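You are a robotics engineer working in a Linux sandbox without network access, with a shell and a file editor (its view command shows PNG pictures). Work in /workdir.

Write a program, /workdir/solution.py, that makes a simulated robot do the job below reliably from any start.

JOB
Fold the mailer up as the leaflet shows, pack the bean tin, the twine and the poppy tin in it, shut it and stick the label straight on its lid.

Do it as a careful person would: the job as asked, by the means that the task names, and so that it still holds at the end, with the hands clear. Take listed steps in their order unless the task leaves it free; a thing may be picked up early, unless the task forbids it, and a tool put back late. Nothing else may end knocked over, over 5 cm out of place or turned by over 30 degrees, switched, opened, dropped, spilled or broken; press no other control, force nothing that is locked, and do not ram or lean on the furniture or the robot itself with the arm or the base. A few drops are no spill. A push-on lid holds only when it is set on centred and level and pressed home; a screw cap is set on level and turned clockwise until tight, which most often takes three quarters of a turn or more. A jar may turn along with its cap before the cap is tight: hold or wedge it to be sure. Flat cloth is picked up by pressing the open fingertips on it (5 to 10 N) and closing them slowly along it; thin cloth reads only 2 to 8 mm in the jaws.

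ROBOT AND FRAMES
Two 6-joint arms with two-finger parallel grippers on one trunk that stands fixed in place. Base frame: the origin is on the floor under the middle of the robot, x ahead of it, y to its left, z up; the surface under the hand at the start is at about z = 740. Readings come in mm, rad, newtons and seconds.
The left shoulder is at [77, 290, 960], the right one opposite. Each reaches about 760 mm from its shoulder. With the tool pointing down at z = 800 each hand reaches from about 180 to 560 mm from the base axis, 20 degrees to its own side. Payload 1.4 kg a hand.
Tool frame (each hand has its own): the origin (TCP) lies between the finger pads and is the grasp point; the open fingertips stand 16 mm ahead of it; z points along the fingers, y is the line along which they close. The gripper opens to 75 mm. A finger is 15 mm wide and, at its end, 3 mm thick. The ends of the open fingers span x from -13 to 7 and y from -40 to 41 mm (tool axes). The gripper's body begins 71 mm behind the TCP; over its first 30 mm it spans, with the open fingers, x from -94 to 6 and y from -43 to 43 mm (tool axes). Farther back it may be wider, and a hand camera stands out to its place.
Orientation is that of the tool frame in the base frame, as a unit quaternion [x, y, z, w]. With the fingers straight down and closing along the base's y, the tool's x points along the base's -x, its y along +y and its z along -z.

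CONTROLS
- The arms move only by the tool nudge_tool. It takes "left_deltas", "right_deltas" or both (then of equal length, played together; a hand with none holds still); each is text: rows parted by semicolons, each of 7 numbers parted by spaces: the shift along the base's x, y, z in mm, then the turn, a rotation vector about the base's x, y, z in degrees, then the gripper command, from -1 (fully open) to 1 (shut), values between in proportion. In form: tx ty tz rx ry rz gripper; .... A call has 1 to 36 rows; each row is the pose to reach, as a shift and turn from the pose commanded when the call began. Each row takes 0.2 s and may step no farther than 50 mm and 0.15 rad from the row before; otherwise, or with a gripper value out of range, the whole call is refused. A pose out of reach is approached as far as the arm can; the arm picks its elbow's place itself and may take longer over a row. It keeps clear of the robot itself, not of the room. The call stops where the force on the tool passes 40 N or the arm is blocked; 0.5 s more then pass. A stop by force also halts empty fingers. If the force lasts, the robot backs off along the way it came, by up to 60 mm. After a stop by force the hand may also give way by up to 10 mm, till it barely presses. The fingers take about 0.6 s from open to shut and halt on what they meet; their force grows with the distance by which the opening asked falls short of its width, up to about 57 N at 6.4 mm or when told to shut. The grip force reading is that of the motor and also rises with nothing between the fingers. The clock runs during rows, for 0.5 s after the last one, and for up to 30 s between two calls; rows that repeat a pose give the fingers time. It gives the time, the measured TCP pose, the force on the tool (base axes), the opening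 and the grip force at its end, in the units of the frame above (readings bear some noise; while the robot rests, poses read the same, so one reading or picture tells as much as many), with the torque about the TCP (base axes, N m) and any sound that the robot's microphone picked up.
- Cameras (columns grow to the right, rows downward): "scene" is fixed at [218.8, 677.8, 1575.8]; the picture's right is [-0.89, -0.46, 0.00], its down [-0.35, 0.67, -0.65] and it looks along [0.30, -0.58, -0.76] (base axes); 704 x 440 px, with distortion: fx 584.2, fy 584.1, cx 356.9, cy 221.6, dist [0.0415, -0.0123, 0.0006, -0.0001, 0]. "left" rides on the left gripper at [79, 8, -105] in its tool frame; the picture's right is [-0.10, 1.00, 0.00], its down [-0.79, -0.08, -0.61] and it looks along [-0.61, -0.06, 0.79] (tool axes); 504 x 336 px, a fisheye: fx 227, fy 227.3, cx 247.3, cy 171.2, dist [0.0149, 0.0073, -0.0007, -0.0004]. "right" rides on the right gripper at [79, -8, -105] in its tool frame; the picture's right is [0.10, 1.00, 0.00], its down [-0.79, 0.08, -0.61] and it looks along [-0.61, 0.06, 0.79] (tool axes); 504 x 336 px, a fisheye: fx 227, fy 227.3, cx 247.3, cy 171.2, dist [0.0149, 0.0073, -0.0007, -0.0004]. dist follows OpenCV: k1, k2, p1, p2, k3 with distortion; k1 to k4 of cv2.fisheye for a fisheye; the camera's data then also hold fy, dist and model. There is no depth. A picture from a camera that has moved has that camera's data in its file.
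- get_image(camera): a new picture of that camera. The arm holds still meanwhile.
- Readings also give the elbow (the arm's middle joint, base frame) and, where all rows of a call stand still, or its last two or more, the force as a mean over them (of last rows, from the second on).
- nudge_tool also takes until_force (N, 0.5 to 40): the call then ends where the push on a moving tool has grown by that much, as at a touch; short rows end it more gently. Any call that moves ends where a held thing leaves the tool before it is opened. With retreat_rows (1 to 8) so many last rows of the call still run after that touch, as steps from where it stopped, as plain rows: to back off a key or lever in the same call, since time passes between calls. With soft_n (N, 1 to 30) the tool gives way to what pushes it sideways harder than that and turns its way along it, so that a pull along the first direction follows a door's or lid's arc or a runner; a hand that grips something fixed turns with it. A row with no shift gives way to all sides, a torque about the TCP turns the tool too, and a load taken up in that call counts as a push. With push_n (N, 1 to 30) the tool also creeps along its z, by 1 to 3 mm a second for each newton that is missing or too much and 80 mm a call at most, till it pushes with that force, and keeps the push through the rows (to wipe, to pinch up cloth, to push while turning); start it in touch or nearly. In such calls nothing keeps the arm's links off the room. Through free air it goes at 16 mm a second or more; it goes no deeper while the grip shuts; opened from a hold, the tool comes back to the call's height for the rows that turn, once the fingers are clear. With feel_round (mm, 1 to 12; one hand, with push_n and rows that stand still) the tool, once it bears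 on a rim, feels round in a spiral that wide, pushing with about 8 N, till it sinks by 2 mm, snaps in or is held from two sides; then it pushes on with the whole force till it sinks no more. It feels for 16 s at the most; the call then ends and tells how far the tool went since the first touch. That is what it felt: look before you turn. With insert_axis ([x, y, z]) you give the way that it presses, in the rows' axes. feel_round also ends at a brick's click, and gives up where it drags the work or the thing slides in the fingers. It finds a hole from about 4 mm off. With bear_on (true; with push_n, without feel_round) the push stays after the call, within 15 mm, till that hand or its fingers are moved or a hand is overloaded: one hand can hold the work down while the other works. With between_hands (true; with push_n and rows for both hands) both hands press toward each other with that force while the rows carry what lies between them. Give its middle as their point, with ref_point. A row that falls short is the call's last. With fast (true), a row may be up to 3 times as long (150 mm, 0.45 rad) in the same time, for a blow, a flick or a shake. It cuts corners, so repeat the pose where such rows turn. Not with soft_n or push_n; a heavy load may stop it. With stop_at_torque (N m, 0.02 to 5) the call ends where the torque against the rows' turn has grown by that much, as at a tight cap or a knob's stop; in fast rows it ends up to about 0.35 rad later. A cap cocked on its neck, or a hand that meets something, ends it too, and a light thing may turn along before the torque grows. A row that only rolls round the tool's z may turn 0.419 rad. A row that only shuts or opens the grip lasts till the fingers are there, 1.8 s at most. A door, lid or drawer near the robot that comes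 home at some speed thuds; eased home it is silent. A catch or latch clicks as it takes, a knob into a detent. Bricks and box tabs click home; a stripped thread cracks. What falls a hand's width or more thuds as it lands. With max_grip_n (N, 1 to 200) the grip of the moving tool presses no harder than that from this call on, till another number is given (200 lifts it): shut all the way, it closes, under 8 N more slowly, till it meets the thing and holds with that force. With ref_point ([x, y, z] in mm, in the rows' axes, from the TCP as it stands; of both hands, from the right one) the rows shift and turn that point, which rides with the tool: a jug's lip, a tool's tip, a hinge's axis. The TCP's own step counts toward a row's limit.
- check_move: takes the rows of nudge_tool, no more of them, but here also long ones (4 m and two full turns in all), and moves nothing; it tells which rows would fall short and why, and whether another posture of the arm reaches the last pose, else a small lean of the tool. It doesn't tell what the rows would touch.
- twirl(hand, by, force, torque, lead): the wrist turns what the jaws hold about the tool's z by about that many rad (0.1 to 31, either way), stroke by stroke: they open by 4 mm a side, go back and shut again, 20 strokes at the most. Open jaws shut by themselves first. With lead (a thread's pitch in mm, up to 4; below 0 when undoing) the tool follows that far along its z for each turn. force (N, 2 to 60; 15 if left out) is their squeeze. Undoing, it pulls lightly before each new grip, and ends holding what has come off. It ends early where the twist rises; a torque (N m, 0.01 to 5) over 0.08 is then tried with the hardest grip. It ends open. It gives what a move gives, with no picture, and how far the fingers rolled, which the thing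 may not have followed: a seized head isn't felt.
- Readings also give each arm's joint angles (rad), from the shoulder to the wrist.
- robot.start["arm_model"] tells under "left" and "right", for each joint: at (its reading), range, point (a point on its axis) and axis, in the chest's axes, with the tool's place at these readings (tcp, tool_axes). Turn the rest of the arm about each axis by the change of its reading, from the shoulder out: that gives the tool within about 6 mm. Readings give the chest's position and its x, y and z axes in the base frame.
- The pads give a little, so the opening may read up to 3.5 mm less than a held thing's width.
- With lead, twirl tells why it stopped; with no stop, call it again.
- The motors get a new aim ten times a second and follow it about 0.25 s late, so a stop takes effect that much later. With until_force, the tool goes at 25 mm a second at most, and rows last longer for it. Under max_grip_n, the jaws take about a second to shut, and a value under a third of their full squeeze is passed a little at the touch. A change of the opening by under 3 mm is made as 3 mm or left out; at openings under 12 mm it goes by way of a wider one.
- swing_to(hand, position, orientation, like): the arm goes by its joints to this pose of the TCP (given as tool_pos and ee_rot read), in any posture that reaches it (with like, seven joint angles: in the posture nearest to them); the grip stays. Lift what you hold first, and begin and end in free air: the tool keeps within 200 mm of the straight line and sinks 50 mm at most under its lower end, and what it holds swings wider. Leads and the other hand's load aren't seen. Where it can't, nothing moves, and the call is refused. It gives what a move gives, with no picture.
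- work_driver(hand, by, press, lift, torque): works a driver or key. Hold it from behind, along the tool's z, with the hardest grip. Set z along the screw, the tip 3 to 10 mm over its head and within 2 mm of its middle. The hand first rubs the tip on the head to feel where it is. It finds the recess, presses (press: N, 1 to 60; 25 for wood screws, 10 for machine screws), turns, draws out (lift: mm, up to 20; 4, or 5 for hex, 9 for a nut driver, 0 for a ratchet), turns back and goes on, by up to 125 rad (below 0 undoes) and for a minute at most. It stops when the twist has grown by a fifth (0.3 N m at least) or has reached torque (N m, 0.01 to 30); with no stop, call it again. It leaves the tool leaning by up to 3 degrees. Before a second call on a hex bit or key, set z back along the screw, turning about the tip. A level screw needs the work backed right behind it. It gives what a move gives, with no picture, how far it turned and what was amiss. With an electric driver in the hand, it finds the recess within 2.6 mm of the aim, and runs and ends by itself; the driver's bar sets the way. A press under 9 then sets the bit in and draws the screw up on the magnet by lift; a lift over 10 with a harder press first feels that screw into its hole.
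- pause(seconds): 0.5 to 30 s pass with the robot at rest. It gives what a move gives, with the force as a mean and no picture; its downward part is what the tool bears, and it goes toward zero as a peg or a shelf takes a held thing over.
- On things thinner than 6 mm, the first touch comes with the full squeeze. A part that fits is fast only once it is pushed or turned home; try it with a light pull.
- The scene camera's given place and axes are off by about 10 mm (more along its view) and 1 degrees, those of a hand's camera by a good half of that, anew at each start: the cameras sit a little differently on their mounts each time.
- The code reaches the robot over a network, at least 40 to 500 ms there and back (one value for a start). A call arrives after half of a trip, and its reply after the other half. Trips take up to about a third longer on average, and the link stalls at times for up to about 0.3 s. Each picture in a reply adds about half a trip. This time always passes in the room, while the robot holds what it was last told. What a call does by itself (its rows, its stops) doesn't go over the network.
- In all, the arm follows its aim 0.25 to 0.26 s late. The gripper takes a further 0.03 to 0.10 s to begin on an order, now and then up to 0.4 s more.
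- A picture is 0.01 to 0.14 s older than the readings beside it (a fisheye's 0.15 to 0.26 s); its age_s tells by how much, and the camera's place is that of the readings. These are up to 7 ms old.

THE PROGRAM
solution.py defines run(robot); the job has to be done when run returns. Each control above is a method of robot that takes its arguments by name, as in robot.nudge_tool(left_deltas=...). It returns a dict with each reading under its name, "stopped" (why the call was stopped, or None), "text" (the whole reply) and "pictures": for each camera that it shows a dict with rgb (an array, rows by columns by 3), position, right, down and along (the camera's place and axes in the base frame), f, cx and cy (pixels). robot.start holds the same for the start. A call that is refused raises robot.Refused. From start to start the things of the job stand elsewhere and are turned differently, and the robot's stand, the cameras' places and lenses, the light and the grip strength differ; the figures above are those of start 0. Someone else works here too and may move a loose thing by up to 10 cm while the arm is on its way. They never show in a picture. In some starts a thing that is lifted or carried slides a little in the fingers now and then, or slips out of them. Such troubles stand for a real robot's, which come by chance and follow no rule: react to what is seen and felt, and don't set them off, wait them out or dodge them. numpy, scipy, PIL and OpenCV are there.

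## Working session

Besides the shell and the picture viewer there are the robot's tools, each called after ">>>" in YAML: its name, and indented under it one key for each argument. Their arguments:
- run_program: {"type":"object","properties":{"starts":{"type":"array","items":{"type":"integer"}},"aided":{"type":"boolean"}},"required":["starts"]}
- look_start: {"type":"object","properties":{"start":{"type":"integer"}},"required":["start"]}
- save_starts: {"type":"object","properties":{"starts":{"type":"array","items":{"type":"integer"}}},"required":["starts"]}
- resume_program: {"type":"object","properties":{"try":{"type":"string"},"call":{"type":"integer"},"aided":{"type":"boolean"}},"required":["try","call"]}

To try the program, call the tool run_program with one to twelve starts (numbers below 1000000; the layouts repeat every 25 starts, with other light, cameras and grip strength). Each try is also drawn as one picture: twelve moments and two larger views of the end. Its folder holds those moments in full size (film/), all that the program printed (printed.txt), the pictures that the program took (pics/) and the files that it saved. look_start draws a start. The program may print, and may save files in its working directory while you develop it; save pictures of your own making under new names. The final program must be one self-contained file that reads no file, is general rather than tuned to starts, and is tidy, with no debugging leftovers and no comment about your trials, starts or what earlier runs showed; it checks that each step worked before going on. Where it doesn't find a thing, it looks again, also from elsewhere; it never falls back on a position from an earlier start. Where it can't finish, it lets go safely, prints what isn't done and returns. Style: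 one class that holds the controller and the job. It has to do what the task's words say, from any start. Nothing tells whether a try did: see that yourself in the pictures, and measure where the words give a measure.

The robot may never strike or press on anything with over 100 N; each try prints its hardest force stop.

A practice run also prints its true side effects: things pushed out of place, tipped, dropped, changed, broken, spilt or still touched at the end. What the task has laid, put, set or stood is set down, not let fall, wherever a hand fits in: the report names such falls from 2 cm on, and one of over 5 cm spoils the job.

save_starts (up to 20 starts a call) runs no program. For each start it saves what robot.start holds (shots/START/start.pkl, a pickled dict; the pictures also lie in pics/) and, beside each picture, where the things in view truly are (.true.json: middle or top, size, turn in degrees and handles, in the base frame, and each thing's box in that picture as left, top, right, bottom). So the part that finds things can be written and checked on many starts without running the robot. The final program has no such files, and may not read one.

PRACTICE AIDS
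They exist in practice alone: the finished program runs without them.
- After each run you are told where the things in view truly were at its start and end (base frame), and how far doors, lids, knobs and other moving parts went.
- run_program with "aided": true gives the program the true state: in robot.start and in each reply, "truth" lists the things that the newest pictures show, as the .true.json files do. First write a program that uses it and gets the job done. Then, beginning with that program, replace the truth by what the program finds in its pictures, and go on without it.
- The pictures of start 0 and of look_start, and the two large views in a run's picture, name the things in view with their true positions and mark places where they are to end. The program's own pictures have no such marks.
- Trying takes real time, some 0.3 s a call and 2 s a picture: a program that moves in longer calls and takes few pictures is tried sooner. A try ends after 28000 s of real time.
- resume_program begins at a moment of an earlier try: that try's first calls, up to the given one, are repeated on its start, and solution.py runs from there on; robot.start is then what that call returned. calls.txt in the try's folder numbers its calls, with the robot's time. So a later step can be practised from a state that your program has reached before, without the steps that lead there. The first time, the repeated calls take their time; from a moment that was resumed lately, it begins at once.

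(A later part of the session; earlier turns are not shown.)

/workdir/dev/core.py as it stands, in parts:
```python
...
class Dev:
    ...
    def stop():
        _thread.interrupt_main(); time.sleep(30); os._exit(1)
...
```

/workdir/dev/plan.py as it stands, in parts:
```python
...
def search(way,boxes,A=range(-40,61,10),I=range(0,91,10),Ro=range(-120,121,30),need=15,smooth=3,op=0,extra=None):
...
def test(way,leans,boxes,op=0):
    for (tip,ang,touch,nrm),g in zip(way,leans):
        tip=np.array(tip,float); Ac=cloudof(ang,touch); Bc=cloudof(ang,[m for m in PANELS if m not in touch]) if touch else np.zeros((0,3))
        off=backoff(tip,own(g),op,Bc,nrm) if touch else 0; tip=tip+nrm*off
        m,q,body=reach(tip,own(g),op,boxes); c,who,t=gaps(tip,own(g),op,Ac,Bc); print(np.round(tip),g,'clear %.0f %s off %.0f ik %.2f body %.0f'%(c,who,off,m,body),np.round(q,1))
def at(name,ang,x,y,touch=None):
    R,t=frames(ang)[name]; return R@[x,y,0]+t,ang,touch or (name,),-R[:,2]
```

```bash
cd /workdir/dev; cat box.py ops.py
```

```text
OTHER={'left':'right','right':'left'}
def own(v): return v if np.ndim(v)==2 else lean(v[0],-v[1],v[2])
class Counter:
    def __init__(s,robot,n): s.robot=robot; s.n=n; s.Refused=robot.Refused; s.start=robot.start
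    def __getattr__(s,k):
        f=getattr(s.robot,k)
        def g(**kw):
            s.n+=1; return f(**kw)
        return g
class Box(Ctl):
    def keep(s): pass
    def mark(s,name):
        s.calls=s.robot.n; dbg('MARK',name,'call',s.calls); pickle.dump(s.__getstate__(),open(f'state_{name}.pkl','wb'))
    def locate(s):
        T=s.truth; m=T['mailer']; s.c=np.array([m['centre'][0],m['centre'][1],741.5]); s.B=rz(D(m['yaw']+90)); 
    def way(s,h,at=None,lean_=None,gap=None,push=None,off=0,twist=(0,0,0),**kw):
        k=SIDE[h]; w=dict(kw)
        if lean_ is not None: s.lean[h]=lean_
        M=np.diag([1.,k,1]); w['R']=s.B@M@own(s.lean[h])@M
        if at is not None: w['p']=s.c+s.B@(np.array(at,float)*[1,k,1])-w['R'][:,1]*k*off
        if gap is not None: w['g']=1-2*gap/75
        if push is not None: w['F']=np.r_[s.B@M@push,k*s.B@M@twist]
        return w
    def mv(s,h,*steps,**kw):
        return s.do(h,*[s.way(h,**st) for st in steps],**kw)
    def fly(s,h,at,lean_,gap=None,off=0):
        if h in getattr(s,'lost',()):
            s.lost.discard(h); s.swing(h,*pose(s.r,h)); dbg('resync',h)
        w=s.way(h,at,lean_,gap,off=off); return s.to(h,w['p'],w['R'],w.get('g'))
    def firm(s,h,*steps,limit=5,gain=0.7,tag=None):
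        """each step in a call of its own; the lag left over is turned into extra push for the next"""
        for st in steps:
            p,R,P,A=fk(h,s.q[h],True); J=np.cross(A,(p+R@TIP-P)/1000); C=J.T@(J/KP[:,None])
            e=s.want[h][0]-s.now(h)[0]; e*=max(0,1-2/(np.linalg.norm(e)+1e-9))
            F=s.F[h][:3]+gain*np.linalg.solve(C+np.eye(3)*1e-3,e/1000); F=np.r_[F*min(1,limit/(np.linalg.norm(F)+1e-9)),0,0,0]
            w=s.way(h,**st); w.setdefault('F',F); s.F[h]=w['F']; ok=s.do(h,w)
            if tag: s.say('%s ff%s'%(tag,np.round(s.B.T@w['F'][:3]*[1,SIDE[h],1],1)),h)
    def where(s,h):
        p,R=s.now(h); return s.B.T@(p-s.c)*[1,SIDE[h],1]
    def rise(s,h,z):
        p,R=s.want[h]; s.do(h,dict(F=[0,0,0]),dict(p=[p[0],p[1],s.c[2]+z],step=25))
    def say(s,tag,h=None):
        m={t['name']:t for t in s.r.get('truth',[])}
        a={k.replace('mailer ','').replace('left ','L').replace('right ','R').replace('wall','').replace('front ear','fe').replace('back ear','be').replace(' ',''):round(t['now']) for k,t in sorted(m.items()) if 'now' in t}
        old=s.__dict__.setdefault('said',{}); a={k:v for k,v in a.items() if abs(v-old.get(k,0))>1.5}; old.update(a)
        b=m.get('mailer'); f=''; b=b and (*map(int,b['centre']),int(b['yaw']+90),b['tilt']); same=b==old.get('box'); old['box']=b
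        if h: f='%s at %s err %s F %s op %.0f'%(h[0],np.round(s.where(h)),np.round(s.B.T@(s.now(h)[0]-s.want[h][0])*[1,SIDE[h],1]),np.round(s.r[h+'_force']),s.r[h+'_opening'])
        dbg(s.robot.n,'%.0fs'%s.r['time'],tag,f,' '.join('%s=%d'%kv for kv in a.items()),'' if same else b)
    def upright(s,h,at,ahead=12,roll=0):
        k=SIDE[h]; p=s.c+s.B@[at[0],k*at[1],0]; u=s.B.T@unit([p[0]-60,p[1]-300*k,0])
        for t in range(0,40,2):
            v=(ahead+t*u[0],-k*t*u[1],roll); R=s.B@lean(v[0],-k*v[1],k*roll)
            if ik(h,p-R@TIP-[0,0,35],R)[1]>0.1: break
        return v
    def hold(s,h,at,lean_=None,force=11,gap=0,z=60):
        lean_=lean_ or s.upright(h,at)
        s.fly(h,(*at,z),lean_,gap); s.mv(h,S((*at,12),step=20),S((*at,3),step=4),S(push=(0,0,-force),n=3))
def S(at=None,lean_=None,**kw): return dict(at=at,lean_=lean_,**kw)
def on(name,ang,x,y,n=0):
    R,t=frames(ang)[name]; return R@[x,y,n]+t
def begin(robot,state=None,cal='004_start1'):
    if state is None:
        d=Box(Counter(robot,0),{h:pickle.load(open(f'/workdir/dev/cal_{cal}_{h}.pkl','rb')) for h in HANDS}); d.lean={h:(0,0,0) for h in HANDS}; d.locate()
    else:
        import glob
        run,name=state.split('/'); d=Box.__new__(Box); d.__dict__.update(pickle.load(open(glob.glob(f'/workdir/runs/{run}_*/state_{name}.pkl')[0],'rb')))
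        d.robot=Counter(robot,d.calls); d.log=[]; d.r=robot.start
    return d
UP=np.array([0,0,1.])
def lift(d,*a,**k):
    for n in range(3):
        ok=lift1(d,*a,**k); d.locate()
        if ok: break
def lift1(d,h,edge,u,lean_,top,length,press=20,squeeze=12,stepwise=False,spare=7,moment=0.15,tag='lift'):
    """one finger outside the free edge, the other on the card; squeeze and turn about the crease"""
    u=np.r_[u,0.]; edge=np.r_[edge,0.]; axis=np.cross(UP,u); R0=own(lean_); turn=lambda a:rv(axis*D(a))
    def load(a,arm,force,m=0):
        F=-force*unit(UP-0.3*turn(a)@R0[:,2]); return dict(push=F,twist=np.cross(turn(a)@u*arm/1000,F)+axis*m)
    def say(t):
        y=d.B.T@d.now(h)[1][:,1]*[1,SIDE[h],1]; a=-np.degrees(np.arcsin(y[2]*np.sign(y@u))); d.say('%s %s tilt %.1f gf %.0f'%(tag,t,a,d.r[h+'_grip_force']),h); return a
    p=edge+u*(37.5-spare); d.fly(h,p+UP*45,turn(-3.3)@R0,75)
    d.mv(h,S(p+UP*22,step=10),S(p+UP*12,step=4)); p=p-0.5*(d.where(h)-p)*[1,1,0]
    d.mv(h,S(p-UP*3,step=3)); say('touch'); d.anchor(h)
    clear=37.5-(d.where(h)-edge)@u
    d.mv(h,S(**load(0,0,press/2),n=2),S(**load(0,22,press),n=3),S(gap=45,n=2),max_grip_n=squeeze+2); a0=say('closed %.0f'%clear)
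    gap=d.r[h+'_opening']; d.anchor(h,True); arm=max(gap,length)-gap/2; foot=d.where(h)+turn(a0)@u*arm
    at=lambda a,**kw:S(foot-turn(a)@u*arm,turn(a)@R0,**load(a,arm,press*(1-a/220),moment),**kw)
    steps=[S(foot-turn(a0)@u*arm,turn(a0)@R0,**load(a0,arm*0.8,press),n=2,gap=gap-15),at(3,n=3),*[at(a) for a in np.linspace(8,top,int(top/5))],S(n=2)]
    if stepwise:
        for k in range(0,len(steps),2): d.mv(h,*steps[k:k+2],max_grip_n=squeeze); say(k)
    else: d.mv(h,*steps,max_grip_n=squeeze); say('top')
    ok=d.r[h+'_grip_force']>3
    d.mv(h,S(gap=75),max_grip_n=200)
    d.mv(h,S(push=(0,0,0),n=2),S(foot-turn(top)@u*arm+UP*25),S(foot-u*arm+UP*110,R0,step=25)); say('off'); return ok
def drag(d,h,x,y,angle=0,at=(0,20),press=9):
    k=SIDE[h]; v=d.upright(h,at,6); d.fly(h,(*at,40),v,70); d.mv(h,S((*at,10),step=15),S((*at,-3),step=4),S(push=(0,0,-press),n=3))
    p,R=d.want[h]; B=rz(D(angle)); c=np.array([x,y,d.c[2]]); q=c+B@d.B.T@(p-d.c); F=unit(q-p+1e-9)*press*0.35-UP*press
    d.do(h,dict(F=F,n=2),dict(p=q,R=B@d.B.T@R,step=12),dict(F=-UP*press,n=2)); d.say('dragged',h)
    d.rise(h,50); d.locate()
def flaps_up(d):
    lift(d,'right',(-134.3,30),(1,0),(0,20,-90),48,73,tag='front')
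    lift(d,'right',(0,249),(0,-1),(10,0,0),50,70.5,tag='rstrip')
    d.fly('right',(0,300,200),(0,0,0))
    lift(d,'left',(0,249),(0,-1),(10,0,0),50,70.5,tag='lstrip')
    d.fly('left',(0,300,200),(0,0,0))
    lift(d,'right',(131.4,123),(-1,0),(0,-5,-90),62,70,spare=6,tag='back')
    d.mark('flaps')
def normal(name,ang): return frames(ang)[name][0][:,2]
BACK=((20,27,(30,65,0)),(40,25,(25,68,10)),(60,20,(15,68,15)),(80,16,(10,65,15)),(100,13,(5,65,15)),(120,6,(-5,62,15)),(140,5,(-10,60,15)),(155,5,(-15,55,15)))
def back_wall(d,h,top=155):
    o=OTHER[h]; d.hold(o,(0,198),(8,12,0),18,55,z=90); d.locate(); d.say('held',o)
    at=lambda b,off,v,f=1:S(on('back',dict(back=b),276,62,-off),v,push=normal('back',dict(back=b))*f,step=25)
    d.fly(h,(200,250,150),(25,45,0),0); d.mv(h,S((262,135,62),(30,62,0),step=25),S((270,110,42),(30,65,0)),S((274,62,38))); d.say('under',h)
    for b in BACK: d.mv(h,at(*b),S(n=1)); d.say(b[0],h)
    d.mv(h,S(n=5)); d.say('top',h)
    d.mv(h,*[at(*b,0) for b in BACK[-2:2:-1]],S(on('back',dict(back=65),276,62,-20),step=25),S(on('back',dict(back=65),300,150,-20),(15,50,10),step=25)); d.say('out',h)
    d.mark('back')
def front_wall(d,h,y=-35,v=(0,15,-80),top=155):
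    d.locate(); tip=lambda b:np.array([-61.3-73*np.cos(D(b)),y,73*np.sin(D(b))-18]) if b<80 else on('front',dict(front=b),-116.3,y,-1.5)
    gap=lambda b:np.interp(b,[90,130],[75,40]); pre=lambda b:np.interp(b,[40,80],[3,0])
    at=lambda b,f=1:S(tip(b),v,gap=gap(b),off=-gap(b)/2,push=f*(normal('front',dict(front=b))*2.8+[pre(b),0,0]))
    d.fly(h,(-60,150,200),(0,15,-40),75); d.fly(h,(-143,y,70),v,75,off=-37.5)
    d.mv(h,S((-143,y,15),off=-37.5),S((-143,y,5),off=-37.5,step=4)); d.say('front',h)
    d.mv(h,S((-131,y,5),off=-37.5,push=(4,0,0),n=4)); d.say('hook',h)
    for b in(30,45,60,75,95,115,135,top): d.mv(h,at(b),S(n=1)); d.say(b,h)
    d.mv(h,S(n=5)); d.say('top',h)
    d.mv(h,*[at(b,0) for b in(135,115,95,80)],S((-80,y,110),off=-37.5,step=20)); d.say('out',h)
    d.fly(h,(-60,150,200),(0,15,-40)); d.mark('front')
def truth(d,name,default):
    t=d.truth.get('mailer '+name); return default if t is None else t['now']
EAR={'front':((0,17,(0,35,-80)),(30,18,(0,35,-80)),(60,15,(0,35,-80)),(90,11,(0,35,-80)),(120,7,(0,35,-80)),(145,4,(-10,30,-80)),(165,4,(-15,25,-80))),
     'back':((0,17,(20,50,25)),(30,11,(20,45,25)),(60,9,(25,40,25)),(90,6,(30,35,25)),(120,4,(35,30,25)),(145,4,(35,25,25)),(165,4,(35,20,25)))}
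def ear(d,h,wall):
    d.locate(); w=truth(d,wall+' wall',75); name=wall[0]+'earL'; k=1 if wall=='back' else -1; T=EAR[wall]
    ang=lambda e:{wall:w+8*np.cos(D(e)),name:e}
    at=lambda e,off,v,f=1.5,y=139,**kw:S(on(name,ang(e),k*99,y,-off),v,push=normal(name,ang(e))*f,**kw)
    start=on(name,{wall:w},k*99,139,-T[0][1]-10); back=-own(T[0][2])[:,2]
    d.fly(h,start+back*50+UP*40,T[0][2],0); d.mv(h,S(start+back*30),S(start)); d.say(wall+' ear',h)
    for t in T: d.mv(h,at(*t),S(n=1)); d.say(t[0],h)
    d.mv(h,S(n=5)); d.say('top',h)
    d.mv(h,*[at(*t,0) for t in T[-2:2:-1]]); p=on(name,ang(75),k*99,139,-12); d.mv(h,S(p-own(T[3][2])[:,2]*70,step=20),S((-30,200,170),(10,20,T[3][2][2]),step=30)); d.say('out',h)
def ears(d,h):
    o=OTHER[h]; d.fly(h,(-30,220,170),(10,20,0)); d.rise(o,100); d.hold(o,(-8,146),(15,20,0),16,50,z=100); d.say('held',o)
    ear(d,h,'front'); ear(d,h,'back'); d.mark('ears'+h[0])
def square(d,h):
    d.locate(); d.fly(h,(-60,150,200),(0,15,-40),0); d.fly(h,(-115,30,110),(0,15,-80))
    d.mv(h,S((-112,30,55)),S((-66,30,55),push=(1.5,0,0)),S(n=3)); d.say('front pushed',h)
    d.mv(h,S((-95,30,55),push=(0,0,0)),S((-95,30,120),step=20)); d.say('front',h)
    at=lambda b,off,v,f=1,y=62:S(on('back',dict(back=b),276,y,-off),v,push=normal('back',dict(back=b))*f,step=25)
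    d.fly(h,(30,230,220),(15,45,0)); d.mv(h,at(50,25,(20,55,10),0,150),at(50,25,(20,66,10),0),at(*BACK[2]),at(*BACK[3]),at(*BACK[4]),S(n=3)); d.say('back pushed',h)
    d.mv(h,at(*BACK[3],0),at(65,20,(15,65,15),0),S(on('back',dict(back=65),300,150,-20),(15,50,10),step=25)); d.say('back',h)
    d.fly(h,(30,230,220),(15,45,0)); d.mark('square')
ROLL=((215,85,55,75,0),(165,95,55,75,.5),(125,108,55,75,.5),(98,114,55,75,.5),(80,110,55,72,1),(70,99,50,62,1),(66,85,40,55,1),(67,66,25,44,1),(74,50,10,33,0),(84,38,3,20,0))
def roll(d,h,x=-12):
    o=OTHER[h]; d.fly(h,(-30,220,170),(10,20,0)); d.rise(o,120); d.locate(); d.hold(o,(-14,28),(20,17,0),12,15,z=120); d.locate(); d.say('held',o)
    up=lambda w,r=134:np.array([x,98.9+r*np.cos(D(w)),r*np.sin(D(w))]); tang=lambda w:np.array([0,-np.sin(D(w)),np.cos(D(w))])
    d.fly(h,(x,262,60),(5,35,0),0); d.mv(h,S((x,260,15)),S((x,258,3),step=4),S((x,240,3),push=(0,-2,0),n=4)); d.say('hook',h)
    d.mv(h,*[S(up(w),(5+w/9,35-w/9,0),push=tang(w)*.8+[0,-1*(w<30),0]) for w in(8,20,35,50,65,80,95,110)],S(n=3)); d.say('up',h)
    d.mv(h,*[S(up(w),push=(0,0,0),step=20) for w in(90,70,50)],S((x,230,90),(10,55,0),step=20)); d.say('rest',h); d.mark('raised'+h[0])
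    roll2(d,h,x)
def roll2(d,h,x=-12):
    for y,z,v,g,f in ROLL:
        n=unit([0,-max(z-78,0)-1,min(y-102,0)]); d.mv(h,S((x,y,z),(np.interp(v,[25,55],[20,12]),v,0),gap=g,off=-g/2,push=n*f),S(n=1)); d.say((y,z),h)
    d.mv(h,S((x,95.5,30),(20,0,0),gap=0,n=6),max_grip_n=25); d.say('pinched',h)
    d.mv(h,S(n=6),max_grip_n=200); d.say('hard',h)
    d.mv(h,S(gap=40,n=4)); d.say('opened',h)
    d.mv(h,S((x-30,95.5,120),step=20)); d.say('out',h); d.mark('roll'+h[0])
```

```bash
cd /workdir; cat dev/e11.py dev/e6.py dev/m.sh dev/dry.py dev/plan.py dev/p1.py dev/chk.py; ls runs | tail; ls runs/032_start1 runs/032_start1/film
```

```text
def run(robot):
    watchdog(900)
    d=begin(robot,'029/earsl'); square(d,'left')
    roll(d,'right'); d.pic('right')
def run(robot):
    watchdog(900)
    d=begin(robot); d.fly('left',(0,300,200),(0,0,0))
    drag(d,"right",402,-40)
    flaps_up(d)
#!/bin/bash
cd /workdir/dev; ./mk.sh core.py ctl.py geo.py box.py ops.py $1
# offline dry run of the op code: IK margins, robot body, hand-hand gaps
import sys
from chk import *
exec(open('ctl.py').read()); exec(open('box.py').read()); exec(open('ops.py').read())
def dbg(*a): pass
_H={}
def cloud(h,op):
    k=('c',h,round(op))
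    if k not in _H:
        P=[]
        for n,(V,E) in hulls(h,op).items():
            P+=[a+(b-a)*t for i,a in enumerate(V) for b in V[:i] for t in(0,.25,.5,.75,1)]
        _H[k]=np.array(P)
    return _H[k]
class Dry(Box):
    def __init__(s,x,y,th=0):
        s.x={h:np.zeros(42) for h in HANDS}; s.lead={h:np.zeros(6) for h in HANDS}; s.F={h:np.zeros(6) for h in HANDS}; s.g={h:-1 for h in HANDS}
        s.q={h:ik(h,np.array([300,250.*SIDE[h],1000]),NAT)[0] for h in HANDS}; s.qc=dict(s.q); s.want={h:s.now(h) for h in HANDS}
        s.c=np.array([x,y,741.5]); s.B=rz(D(th)); s.lean={h:(0,0,0) for h in HANDS}; s.bad={}; s.r={'text':'','left_opening':62,'right_opening':62,'left_grip_force':9,'right_grip_force':9}; s.band={h:np.zeros((2,6)) for h in HANDS}; s.truth={}
    def now(s,h): return s.model(h,s.q[h],s.lead[h])
    def locate(s): pass
    def anchor(s,*a): pass
    def pic(s,*a,**k): pass
    def mark(s,n): s.say('mark '+n)
    def say(s,tag,h=None):
        if s.bad: print('  ',tag,' '.join('%s:%.2f'%kv if kv[0][:2]=='ik' else '%s:%.0f'%kv for kv in s.bad.items()))
        s.bad={}
    def flag(s,k,v,lim):
        if v<lim: s.bad[k]=min(v,s.bad.get(k,1e9))
    def play(s,plan,**kw):
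        n=max(len(v) for v in plan.values())
        for k in range(n):
            for h,W in plan.items():
                q,g,F=W[min(k,len(W)-1)]; s.q[h]=q; s.g[h]=g; s.F[h]=F
                p,R,P,A=fk(h,q,True); s.qc[h]=q+(np.cross(A,(p+R@TIP-P)/1000)@F[:3]+A@F[3:])/KP
                for qq in(q,s.qc[h]):
                    p2,R2=fk(h,qq); s.flag('ik'+h[0],min(ik(h,p2,R2)[1],(qq-QLO).min(),(QHI-qq).min()),.06)
                    C=cloud(h,(1-g)*37.5)@R2.T+p2; s.flag('body'+h[0],np.maximum(C[:,0]-168,C[:,2]-862).min(),25)
                s.flag('-offs'+h[0],-np.linalg.norm(p2-p),-75)
            if k%2 and k<n-1: continue
            (pl,Rl,Pl,_),(pr,Rr,Pr,_)=[fk(h,s.q[h],True) for h in HANDS]
            if np.linalg.norm(pl-pr)<350:
                Q=(cloud('left',(1-s.g['left'])*37.5)@Rl.T+pl-pr)@Rr
                s.flag('hands',min((Q@E[:,:3].T+E[:,3]).max(1).min() for V,E in hulls('right',(1-s.g['right'])*37.5).values()),40)
                L=lambda P:np.concatenate([np.linspace(P[i],P[i+1],6) for i in(2,3)])
                s.flag('arms',np.linalg.norm(L(Pl)[:,None]-L(Pr),axis=2).min()-90,30)
        return True
for x,y in eval(sys.argv[2]) if len(sys.argv)>2 else((372,-52),(372,20),(372,110)):
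    print('box',x,y); d=Dry(x,y); exec(sys.argv[1])
# grid + DP search for leans along a path, left-hand (own) coordinates
from chk import *
import itertools
PT={n:fill(v[3],6)[::1] for n,v in PANELS.items()}
def own(v): return lean(v[0],-v[1],v[2])
def cloudof(ang,skip=()):
    F=frames(ang); return np.concatenate([PT[m]@R.T+t for m,(R,t) in F.items() if m not in skip])
def gaps(tip,R,op,A,B):
    """A: cloud that nothing may touch, B: cloud that the fingers may touch"""
    p=tip-R@TIP; Qa=(A-p)@R; Qb=(B-p)@R; Qa=Qa[(np.abs(Qa[:,1])<70)&(Qa[:,2]<40)]; Qb=Qb[(np.abs(Qb[:,1])<70)&(Qb[:,2]<40)]; Q=np.r_[Qa,Qb]; c=40; who=''; t=40
    for n,(V,E) in hulls('left',op).items():
        z=(V@R.T+p)[:,2].min()+1.5
        if n[0]=='f': z=max(z,(V[4:]@R.T+p)[:,2].min()+1.5) if z>0 else z
        if z<c: c,who=z,n+'/table'
        S=Qa if n[0]=='f' else Q
        if len(S):
            d=(S@E[:,:3].T+E[:,3]).max(1).min()-1.5
            if d<c: c,who=d,n
        if n[0]=='f' and len(Qb): t=min(t,(Qb@E[:,:3].T+E[:,3]).max(1).min()-1.5)
    return c,who,t
def backoff(tip,R,op,B,n):
    '''how far the tip must retreat along n till the fingers are off the cloud B'''
    p=tip-R@TIP; Q=(B-p)@R; v=n@R; far=-99
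    for k,(V,E) in hulls('left',op).items():
        if k[0]!='f': continue
        d=Q@E[:,:3].T+E[:,3]-1.5; a=-(E[:,:3]@v)   # d+a*t<=0 inside
        a=np.where(np.abs(a)<1e-6,1e-6,a); t=-d/a
        hi=np.where(a>0,t,1e9).min(1); lo=np.where(a<0,t,-1e9).max(1); ok=hi>lo
        if ok.any(): far=max(far,hi[ok].max())
    return far
def reach(tip,R,op,boxes):
    ms=[];qs=[];body=99
    V=np.concatenate([v for v,E in hulls('left',op).values()])
    for x,y,th in boxes:
        B=rz(D(th)); p=np.array([x,y,741.5])+B@(tip-R@TIP); q,m=ik('left',p,B@R); ms.append(m); qs.append(q)
        C=V@(B@R).T+p; body=min(body,np.maximum(C[:,0]-168,C[:,2]-862).min())
    return min(ms),qs[0],body
def search(way,boxes,A=range(-40,61,10),I=range(0,91,10),Ro=range(-120,121,30),need=15,smooth=3,op=0,extra=None):
    G=np.array(list(itertools.product(A,I,Ro))); Rs=[own(g) for g in G]; st=[]
    for tip0,ang,touch,nrm in way:
        tip0=np.array(tip0,float); Ac=cloudof(ang,touch); Bc=cloudof(ang,[m for m in PANELS if m not in touch]) if touch else np.zeros((0,3)); out=[]
        for g,R in zip(G,Rs):
            off=backoff(tip0,R,op,Bc,nrm) if touch else 0
            if not -5<off<40: continue
            tip=tip0+nrm*off; m,q,body=reach(tip,R,op,boxes)
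            if m<0.04 or body<22: continue
            c,who,t=gaps(tip,R,op,Ac,Bc)
            cost=max(0,need-c)**2/20+max(0,0.25-m)**2*100+max(0,40-body)**2/100+max(0,off-10)**2/100+(extra(g,tip,R) if extra else 0)
            out.append((cost,g,q,c,who,off,m,body))
        out.sort(key=lambda o:o[0]); st.append(out[:500])
        if not out: print('none at',tip0); return
    tot=np.array([o[0] for o in st[0]]); back=[]
    for a,b in zip(st,st[1:]):
        qa=np.array([o[2] for o in a]); qb=np.array([o[2] for o in b]); M=tot[:,None]+smooth*((qa[:,None]-qb)**2).sum(2); back.append(M.argmin(0)); tot=M.min(0)+[o[0] for o in b]
    k=[tot.argmin()]
    for b in back[::-1]: k.append(b[k[-1]])
    for (tip,ang,touch,nrm),s,i in zip(way,st,k[::-1]):
        cost,g,q,c,who,t,m,body=s[i]; print(np.round(tip+nrm*t),g,'clear %.0f %s off %.0f ik %.2f body %.0f'%(c,who,t,m,body),np.round(q,1))
def test(way,leans,boxes,op=0):
    for (tip,ang,touch,nrm),g in zip(way,leans):
        tip=np.array(tip,float); Ac=cloudof(ang,touch); Bc=cloudof(ang,[m for m in PANELS if m not in touch]) if touch else np.zeros((0,3))
        off=backoff(tip,own(g),op,Bc,nrm) if touch else 0; tip=tip+nrm*off
        m,q,body=reach(tip,own(g),op,boxes); c,who,t=gaps(tip,own(g),op,Ac,Bc); print(np.round(tip),g,'clear %.0f %s off %.0f ik %.2f body %.0f'%(c,who,off,m,body),np.round(q,1))
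def at(name,ang,x,y,touch=None):
    R,t=frames(ang)[name]; return R@[x,y,0]+t,ang,touch or (name,),-R[:,2]
from plan import *
boxes=[(375,40,0),(365,-20,3),(388,90,-3),(388,-20,3),(365,90,-3)]
base=dict(front=18,innerL=20,innerR=20)
for r,y in((62,70),(62,50)):
    print('radial',r)
    way=[at('back',dict(base,back=b),61.3+r,y,('back','bearL')) for b in(62,80,100,120,140,155,165)]
    search(way,boxes,I=range(10,81,10),A=range(-50,21,10),Ro=range(-120,121,20))
from core import *
exec(open('/workdir/dev/geo.py').read())
from scipy.spatial import ConvexHull
TIP=np.array([-3,0,16.])
def fill(poly,step=4):
    P=np.array(poly,float); lo,hi=P.min(0),P.max(0); G=np.stack(np.meshgrid(np.arange(lo[0],hi[0],step),np.arange(lo[1],hi[1],step)),-1).reshape(-1,2)
    c=P.astype(np.float32); G=[g for g in G if cv2.pointPolygonTest(c,(float(g[0]),float(g[1])),False)>=0]
    E=[a+(b-a)*k for a,b in zip(P,np.roll(P,-1,0)) for k in np.linspace(0,1,int(np.linalg.norm(b-a)/2)+2)]
    A=np.array(G+E); return np.c_[A,0*A[:,0]]
PTS={n:fill(v[3]) for n,v in PANELS.items()}
def box(x,y,z): return [(a,b,c) for a in x for b in y for c in z]
def parts(h,op):
    o=op/2; out={}
    for s,n in((1,'f+'),(-1,'f-')): out[n]=box((-10,4),(s*o,s*(o+3)),(16,))+box((-94,7),(s*o,s*(o+22)),(-62,-72))
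    out['body']=box((-94,6),(-43,43),(-71,-101)); out['motor']=box((-76,-12),(-32,32),(-101,-200))
    c=CAMP[h]; out['cam']=box((c[0]-8,c[0]+22),(c[1]-13,c[1]+13),(c[2]-22,c[2]+6)); out['boom']=box((-12,80),(c[1]-5,c[1]+5),(-122,-110))
    return {k:np.array(v,float) for k,v in out.items()}
_H={}
def hulls(h,op):
    k=(h,round(op))
    if k not in _H: _H[k]={n:(V,ConvexHull(V).equations) for n,V in parts(h,op).items()}
    return _H[k]
def clear(h,tip,R,op,ang,lim=8,skip=()):
    F=frames(ang); p=np.array(tip,float)-R@TIP; out={}
    for n,(V,E) in hulls(h,op).items():
        z=(V@R.T+p)[:,2].min()+1.5
        if z<lim: out[n+'/table']=z
        for m,(Rp,t) in F.items():
            if m in skip: continue
            Q=(PTS[m]@Rp.T+t-p)@R; d=(Q@E[:,:3].T+E[:,3]).max(1).min()-1.5
            if d<lim: out[n+'/'+m]=d
    return out
def show(tag,h,tip,R,op,ang,cs=((370,-50),(370,20),(370,110)),**k):
    c=clear(h,tip,R,op,ang,**k); ms=[ik(h,np.array([x,y,741.5])+tip-R@TIP,R) for x,y in cs]
    print(tag,np.round(tip),'ik',' '.join('%.2f'%m for q,m in ms),'|',' '.join('%s:%.0f'%kv for kv in c.items()))
def on(name,ang,x,y,n=0):
    R,t=frames(ang)[name]; return R@[x,y,n]+t
023_start1
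024_start1
025_start1
026_start1
027_start1
028_start1
029_start1
030_start1
031_start1
032_start1
runs/032_start1:
calls.txt
dbg.txt
film
film.png
pics
printed.txt
solution.py
state_raisedr.pkl
state_rollr.pkl
state_square.pkl

runs/032_start1/film:
00_329s.png
01_329s.png
02_347s.png
03_347s.png
04_365s.png
05_365s.png
06_385s.png
07_385s.png
08_406s.png
09_406s.png
10_414s.png
11_414s.png
```

View /workdir/start0/pics/000_scene.png

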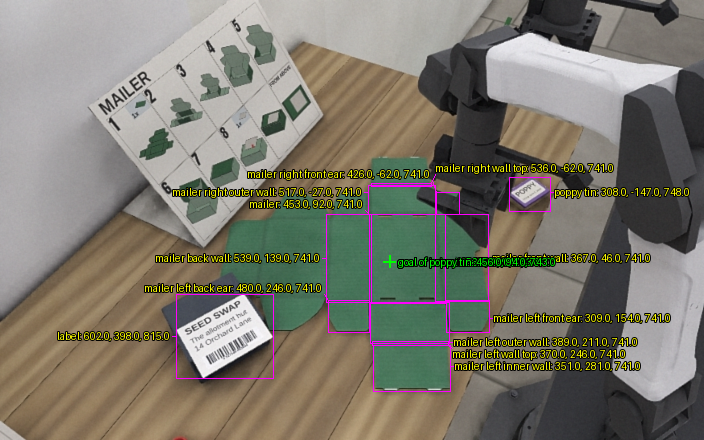

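```bash
cd /workdir; cat runs/032_start1/dbg.txt; cat runs/032_start1/printed.txt | tail -30; cat shots/1/pics/000_scene.true.json | head -c 5000
```

```text
132 341s front pushed l at [-65.  29.  58.] err [ 1. -1.  3.] F [-9.  6.  2.] op 0 back=54 front=92 Lbe=94 Lfe=96 Rbe=88 Rfe=90 Rinner=23 (393, -40, 742, 2, 0)
133 343s front l at [-91.  27. 125.] err [ 4. -3.  5.] F [-0. -1. -4.] op 0 front=76 
135 353s back pushed l at [ 34.  64. 214.] err [-2.  2.  1.] F [ 9.  0. -0.] op 0 lid=14 Rlidwing=-8 
136 356s back l at [187. 149. 220.] err [ 7. -1. 12.] F [-13.  -1.  -2.] op 0 back=77 Rlidwing=-1 
MARK square call 137
141 368s held l at [-27.  30.   3.] err [-12.   2.  -0.] F [ 1. -4. 21.] op 15 lid=11 (394, -42, 742, 2, 0)
143 374s hook r at [-14. 235.   5.] err [-2. -5.  2.] F [ 6. -7. -4.] op 0  (394, -42, 742, 3, 0)
144 381s up r at [-13.  47. 125.] err [-1. -6. -1.] F [-5. -2.  0.] op 0 Rinner=42 Router=90 Rtop=9 (395, -41, 742, 3, 0)
145 385s rest r at [-10. 235.  84.] err [ 2.  5. -6.] F [-7.  6.  2.] op 0 Rinner=25 Router=43 Rtop=1 
MARK raisedr call 145
146 388s (215, 85) r at [-12. 237.  51.] err [-4.  1. -3.] F [-1.  2.  3.] op 75  
147 390s (165, 95) r at [-10. 184.  65.] err [-2. -3.  0.] F [ 6. -4. -4.] op 75 Router=49 
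148 392s (125, 108) r at [-10. 145.  79.] err [-2. -2.  1.] F [ 6. -4. -3.] op 75 Router=70 
149 394s (98, 114) r at [-10. 117.  84.] err [-1. -3.  1.] F [ 7. -4. -4.] op 75 Rinner=27 Router=83 Rtop=3 
150 395s (80, 110) r at [-11.  99.  81.] err [-3. -1.  0.] F [ 7. -4. -3.] op 72 Rbe=90 Rinner=30 Router=90 
151 397s (70, 99) r at [-11.  90.  77.] err [-2. -0.  2.] F [ 6. -4. -2.] op 62 Rbe=102 Rfe=103 Rinner=40 Router=93 Rtop=9 
152 399s (66, 85) r at [-11.  85.  73.] err [-1. -3.  6.] F [ 6. -2. -0.] op 55 Rbe=107 Rfe=108 Rinner=53 Rtop=15 (395, -41, 741, 3, 0)
153 400s (67, 66) r at [-11.  82.  66.] err [-1. -5.  9.] F [ 4. -0.  1.] op 44 Rinner=78 Rtop=22 
154 402s (74, 50) r at [-9. 81. 59.] err [ 2. -9. 12.] F [-7. -4.  8.] op 34 Rbe=100 Rfe=100 Rinner=105 Rtop=18 
155 404s (84, 38) r at [-9. 87. 52.] err [ 3. -7. 14.] F [-7. -6. 10.] op 25 Rbe=90 Rfe=90 Rinner=117 Router=90 Rtop=28 (396, -41, 741, 3, 0)
156 406s pinched r at [-8. 88. 51.] err [ 4. -8. 21.] F [-8. -8. 16.] op 24 front=78 Rinner=115 Rtop=33 
157 409s hard r at [-8. 89. 51.] err [ 4. -7. 21.] F [-7. -6. 14.] op 20 Rtop=37 
158 411s opened r at [-6. 85. 37.] err [  6. -10.   7.] F [-2. -1.  5.] op 40 Rtop=30 
159 413s out r at [-36.  91. 126.] err [ 6. -4.  6.] F [ 0. -1. -4.] op 40 Rinner=67 Router=52 Rtop=17 
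MARK rollr call 159
{"time_s": 0.0, "things": [{"name": "mailer", "centre": [372.0, -52.0, 741.0], "size": [196.0, 123.0, 3.0], "yaw": -90.0, "tilt": 0, "foot_top_z": [740.0, 743.0], "box": [389, 227, 492, 309]}, {"name": "bean tin", "centre": [578.0, -306.0, 748.0], "size": [70.0, 48.0, 16.0], "yaw": -135.0, "tilt": 0, "foot_top_z": [740.0, 756.0], "box": [371, 164, 407, 185]}, {"name": "mailer inside", "top": [376.0, -52.0, 743.0], "size": [152.0, 96.0], "yaw": -90.0}, {"name": "twine", "centre": [727.0, -370.0, 749.0], "size": [54.0, 54.0, 18.0], "yaw": 165.0, "tilt": 0, "foot_top_z": [740.0, 758.0], "box": [330, 142, 353, 158]}, {"name": "poppy tin", "centre": [491.0, -406.0, 748.0], "size": [70.0, 48.0, 16.0], "yaw": 135.0, "tilt": 0, "foot_top_z": [740.0, 756.0], "box": [425, 152, 457, 173]}, {"name": "label", "centre": [456.0, 309.0, 815.0], "size": [110.0, 91.0, 0.0], "yaw": -59.0, "tilt": 0, "foot_top_z": [814.0, 816.0], "box": [256, 331, 335, 405]}, {"name": "mailer left front ear", "centre": [276.0, 71.0, 741.0], "handles": [[280.0, 92.0, 741.0]], "moves": "turns", "axis": [1.0, 0.0, 0.0], "pivot": [274.0, 43.0, 741.0], "now": -0.0, "shut_open": [90.0, 0.0], "box": [455, 308, 507, 343]}, {"name": "mailer front wall", "centre": [275.0, -52.0, 741.0], "moves": "turns", "axis": [0.0, 1.0, 0.0], "pivot": [311.0, -52.0, 741.0], "now": 0.0, "shut_open": [90.0, 0.0], "box": [462, 243, 532, 322]}, {"name": "mailer left outer wall", "centre": [373.0, 83.0, 741.0], "moves": "turns", "axis": [1.0, 0.0, 0.0], "pivot": [373.0, 46.0, 741.0], "now": 0.0, "shut_open": [90.0, 0.0], "box": [371, 288, 462, 341]}, {"name": "mailer left wall top", "centre": [373.0, 123.0, 741.0], "moves": "turns", "axis": [1.0, 0.0, 0.0], "pivot": [373.0, 119.0, 741.0], "now": 0.0, "shut_open": [90.0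, 0.0], "box": [372, 316, 446, 343]}, {"name": "mailer left inner wall", "centre": [373.0, 162.0, 741.0], "handles": [[373.0, 190.0, 741.0]], "moves": "turns", "axis": [1.0, 0.0, 0.0], "pivot": [373.0, 126.0, 741.0], "now": 0.0, "shut_open": [90.0, 0.0], "box": [354, 319, 445, 377]}, {"name": "mailer left back ear", "centre": [469.0, 70.0, 741.0], "handles": [[465.0, 92.0, 741.0]], "moves": "turns", "axis": [1.0, 0.0, 0.0], "pivot": [471.0, 42.0, 741.0], "now": 0.0, "shut_open": [90.0, 0.0], "box": [345, 275, 388, 308]}, {"name": "mailer right front ear", "centre": [275.0, -175.0, 741.0], "handles": [[279.0, -196.0, 741.0]], "moves": "turns", "axis": [-1.0, 0.0, 0.0], "pivot": [273.0, -147.0, 741.0], "now": -0.0, "shut_open": [90.0, 0.0], "box": [493, 227, 533, 252]}, {"name": "mailer back wall", "centre": [470.0, -53.0, 741.0], "moves": "turns", "axis": [0.0, -1.0, 0.0], "pivot": [434.0, -52.0, 741.0], "now": -0.0, "shut_open": [90.0, 0.0], "box": [350, 219, 427, 287]}, {"name": "mailer right outer wall", "centre": [372.0, -187.0, 741.0], "moves": "turns", "axis": [-1.0, 0.0, 0.0], "pivot": [372.0, -151.0, 741.0], "now": 0.0, "shut_open": [90.0, 0.0], "box": [428, 208, 502, 243]}, {"name": "mailer right wall top", "centre": [372.0, -227.0, 741.0], "moves": "turns", "axis": [-1.0, 0.0, 0.0], "pivot": [372.0, -224.0, 741.0], "now": 0.0, "shut_open": [90.0, 0.0], "box": [442, 207, 501, 222]}]}
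```

View /workdir/runs/032_start1/film.png

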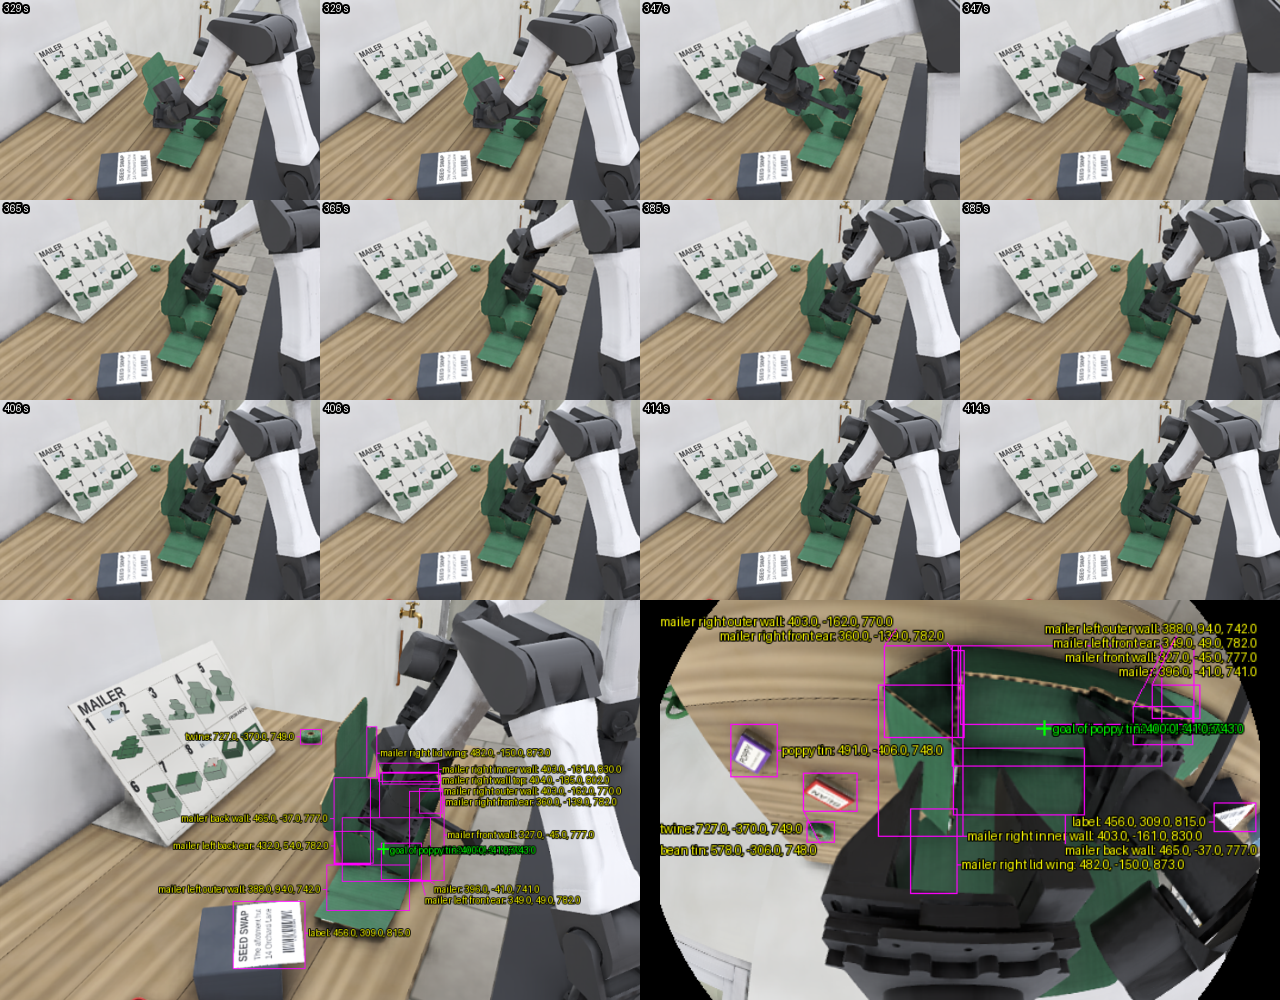

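```bash
cd /workdir/dev
cat > p1.py <<'E'
from plan import *
boxes=[(385,40,0),(375,-20,3),(398,70,-3),(398,-20,3),(375,70,-3)]
base=dict(front=18,innerL=20,innerR=20)
T=('back','bearL','lid','tuck','wingL')
pts=((100,215),(120,205),(130,170),(133,130),(135,90),(137,62),(152,60),(170,60))
way=[at('back',dict(base,back=b),61.3+r,55,T) for b,r in pts]
search(way,boxes,I=range(10,71,10),A=range(-40,21,10),Ro=range(-15,106,15),smooth=6)
print()
test(way,[(5,65,15),(-5,62,15),(-10,55,30),(-15,48,40),(-15,40,50),(-15,35,50),(-10,30,50),(0,25,50)],boxes)
E
time OMP_NUM_THREADS=1 python p1.py
```

```text
[ 38.  55. 214.] [ 10  40 -15] clear 40  off 14 ik 0.60 body 99 [0.2 0.3 1.6 0.8 1.  0.1]
[-35.  55. 181.] [  0  30 -15] clear 40  off 7 ik 0.52 body 99 [0.4 0.3 1.8 0.9 1.1 0.1]
[-43.  55. 135.] [  0  20 -15] clear 36 body off 7 ik 0.64 body 99 [0.4 0.3 1.8 0.8 1.3 0.2]
[-23.  55.  99.] [  0  20 -15] clear 24 cam off 6 ik 0.73 body 79 [0.4 0.5 1.8 0.7 1.3 0.2]
[ 1. 55. 67.] [  0  20 -15] clear 22 cam off 5 ik 0.78 body 99 [0.4 0.6 1.7 0.7 1.2 0.2]
[20. 55. 47.] [  0  20 -15] clear 21 cam off 6 ik 0.80 body 99 [0.4 0.7 1.7 0.7 1.2 0.1]
[11. 55. 32.] [  0  10 -15] clear 38 cam off 5 ik 0.74 body 99 [0.5 0.7 1.6 0.7 1.4 0.2]
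[ 3. 55. 14.] [  0  10 -15] clear 11 f+ off 3 ik 0.82 body 99 [0.5 0.7 1.7 0.6 1.4 0.2]

[ 36.  55. 214.] (5, 65, 15) clear 40  off 12 ik 0.40 body 99 [0.1 0.4 1.8 0.6 0.5 0.6]
[-35.  55. 181.] (-5, 62, 15) clear 25 body off 8 ik 0.45 body 99 [0.1 0.4 2.  0.7 0.5 0.4]
[-44.  55. 134.] (-10, 55, 30) clear 13 body off 5 ik 0.55 body 99 [0.1 0.5 2.  0.7 0.6 0.6]
[-25.  55.  98.] (-15, 48, 40) clear 15 body off 4 ik 0.49 body 99 [0.2 0.7 1.8 0.8 0.7 0.8]
[ 0. 55. 66.] (-15, 40, 50) clear 21 body off 4 ik 0.51 body 99 [0.2 0.8 1.7 0.8 0.8 1. ]
[18. 55. 45.] (-15, 35, 50) clear 27 body off 4 ik 0.49 body 99 [0.2 0.9 1.5 0.9 0.9 1. ]
[ 9. 55. 30.] (-10, 30, 50) clear 21 f- off 2 ik 0.70 body 99 [0.2 0.8 1.7 0.7 1.  1.1]
[ 3. 55. 13.] (0, 25, 50) clear 8 f+ off 3 ik 0.65 body 99 [0.3 0.7 2.  0.4 1.2 1.2]
real	0m6.641s
user	0m5.571s
sys	0m0.981s
```

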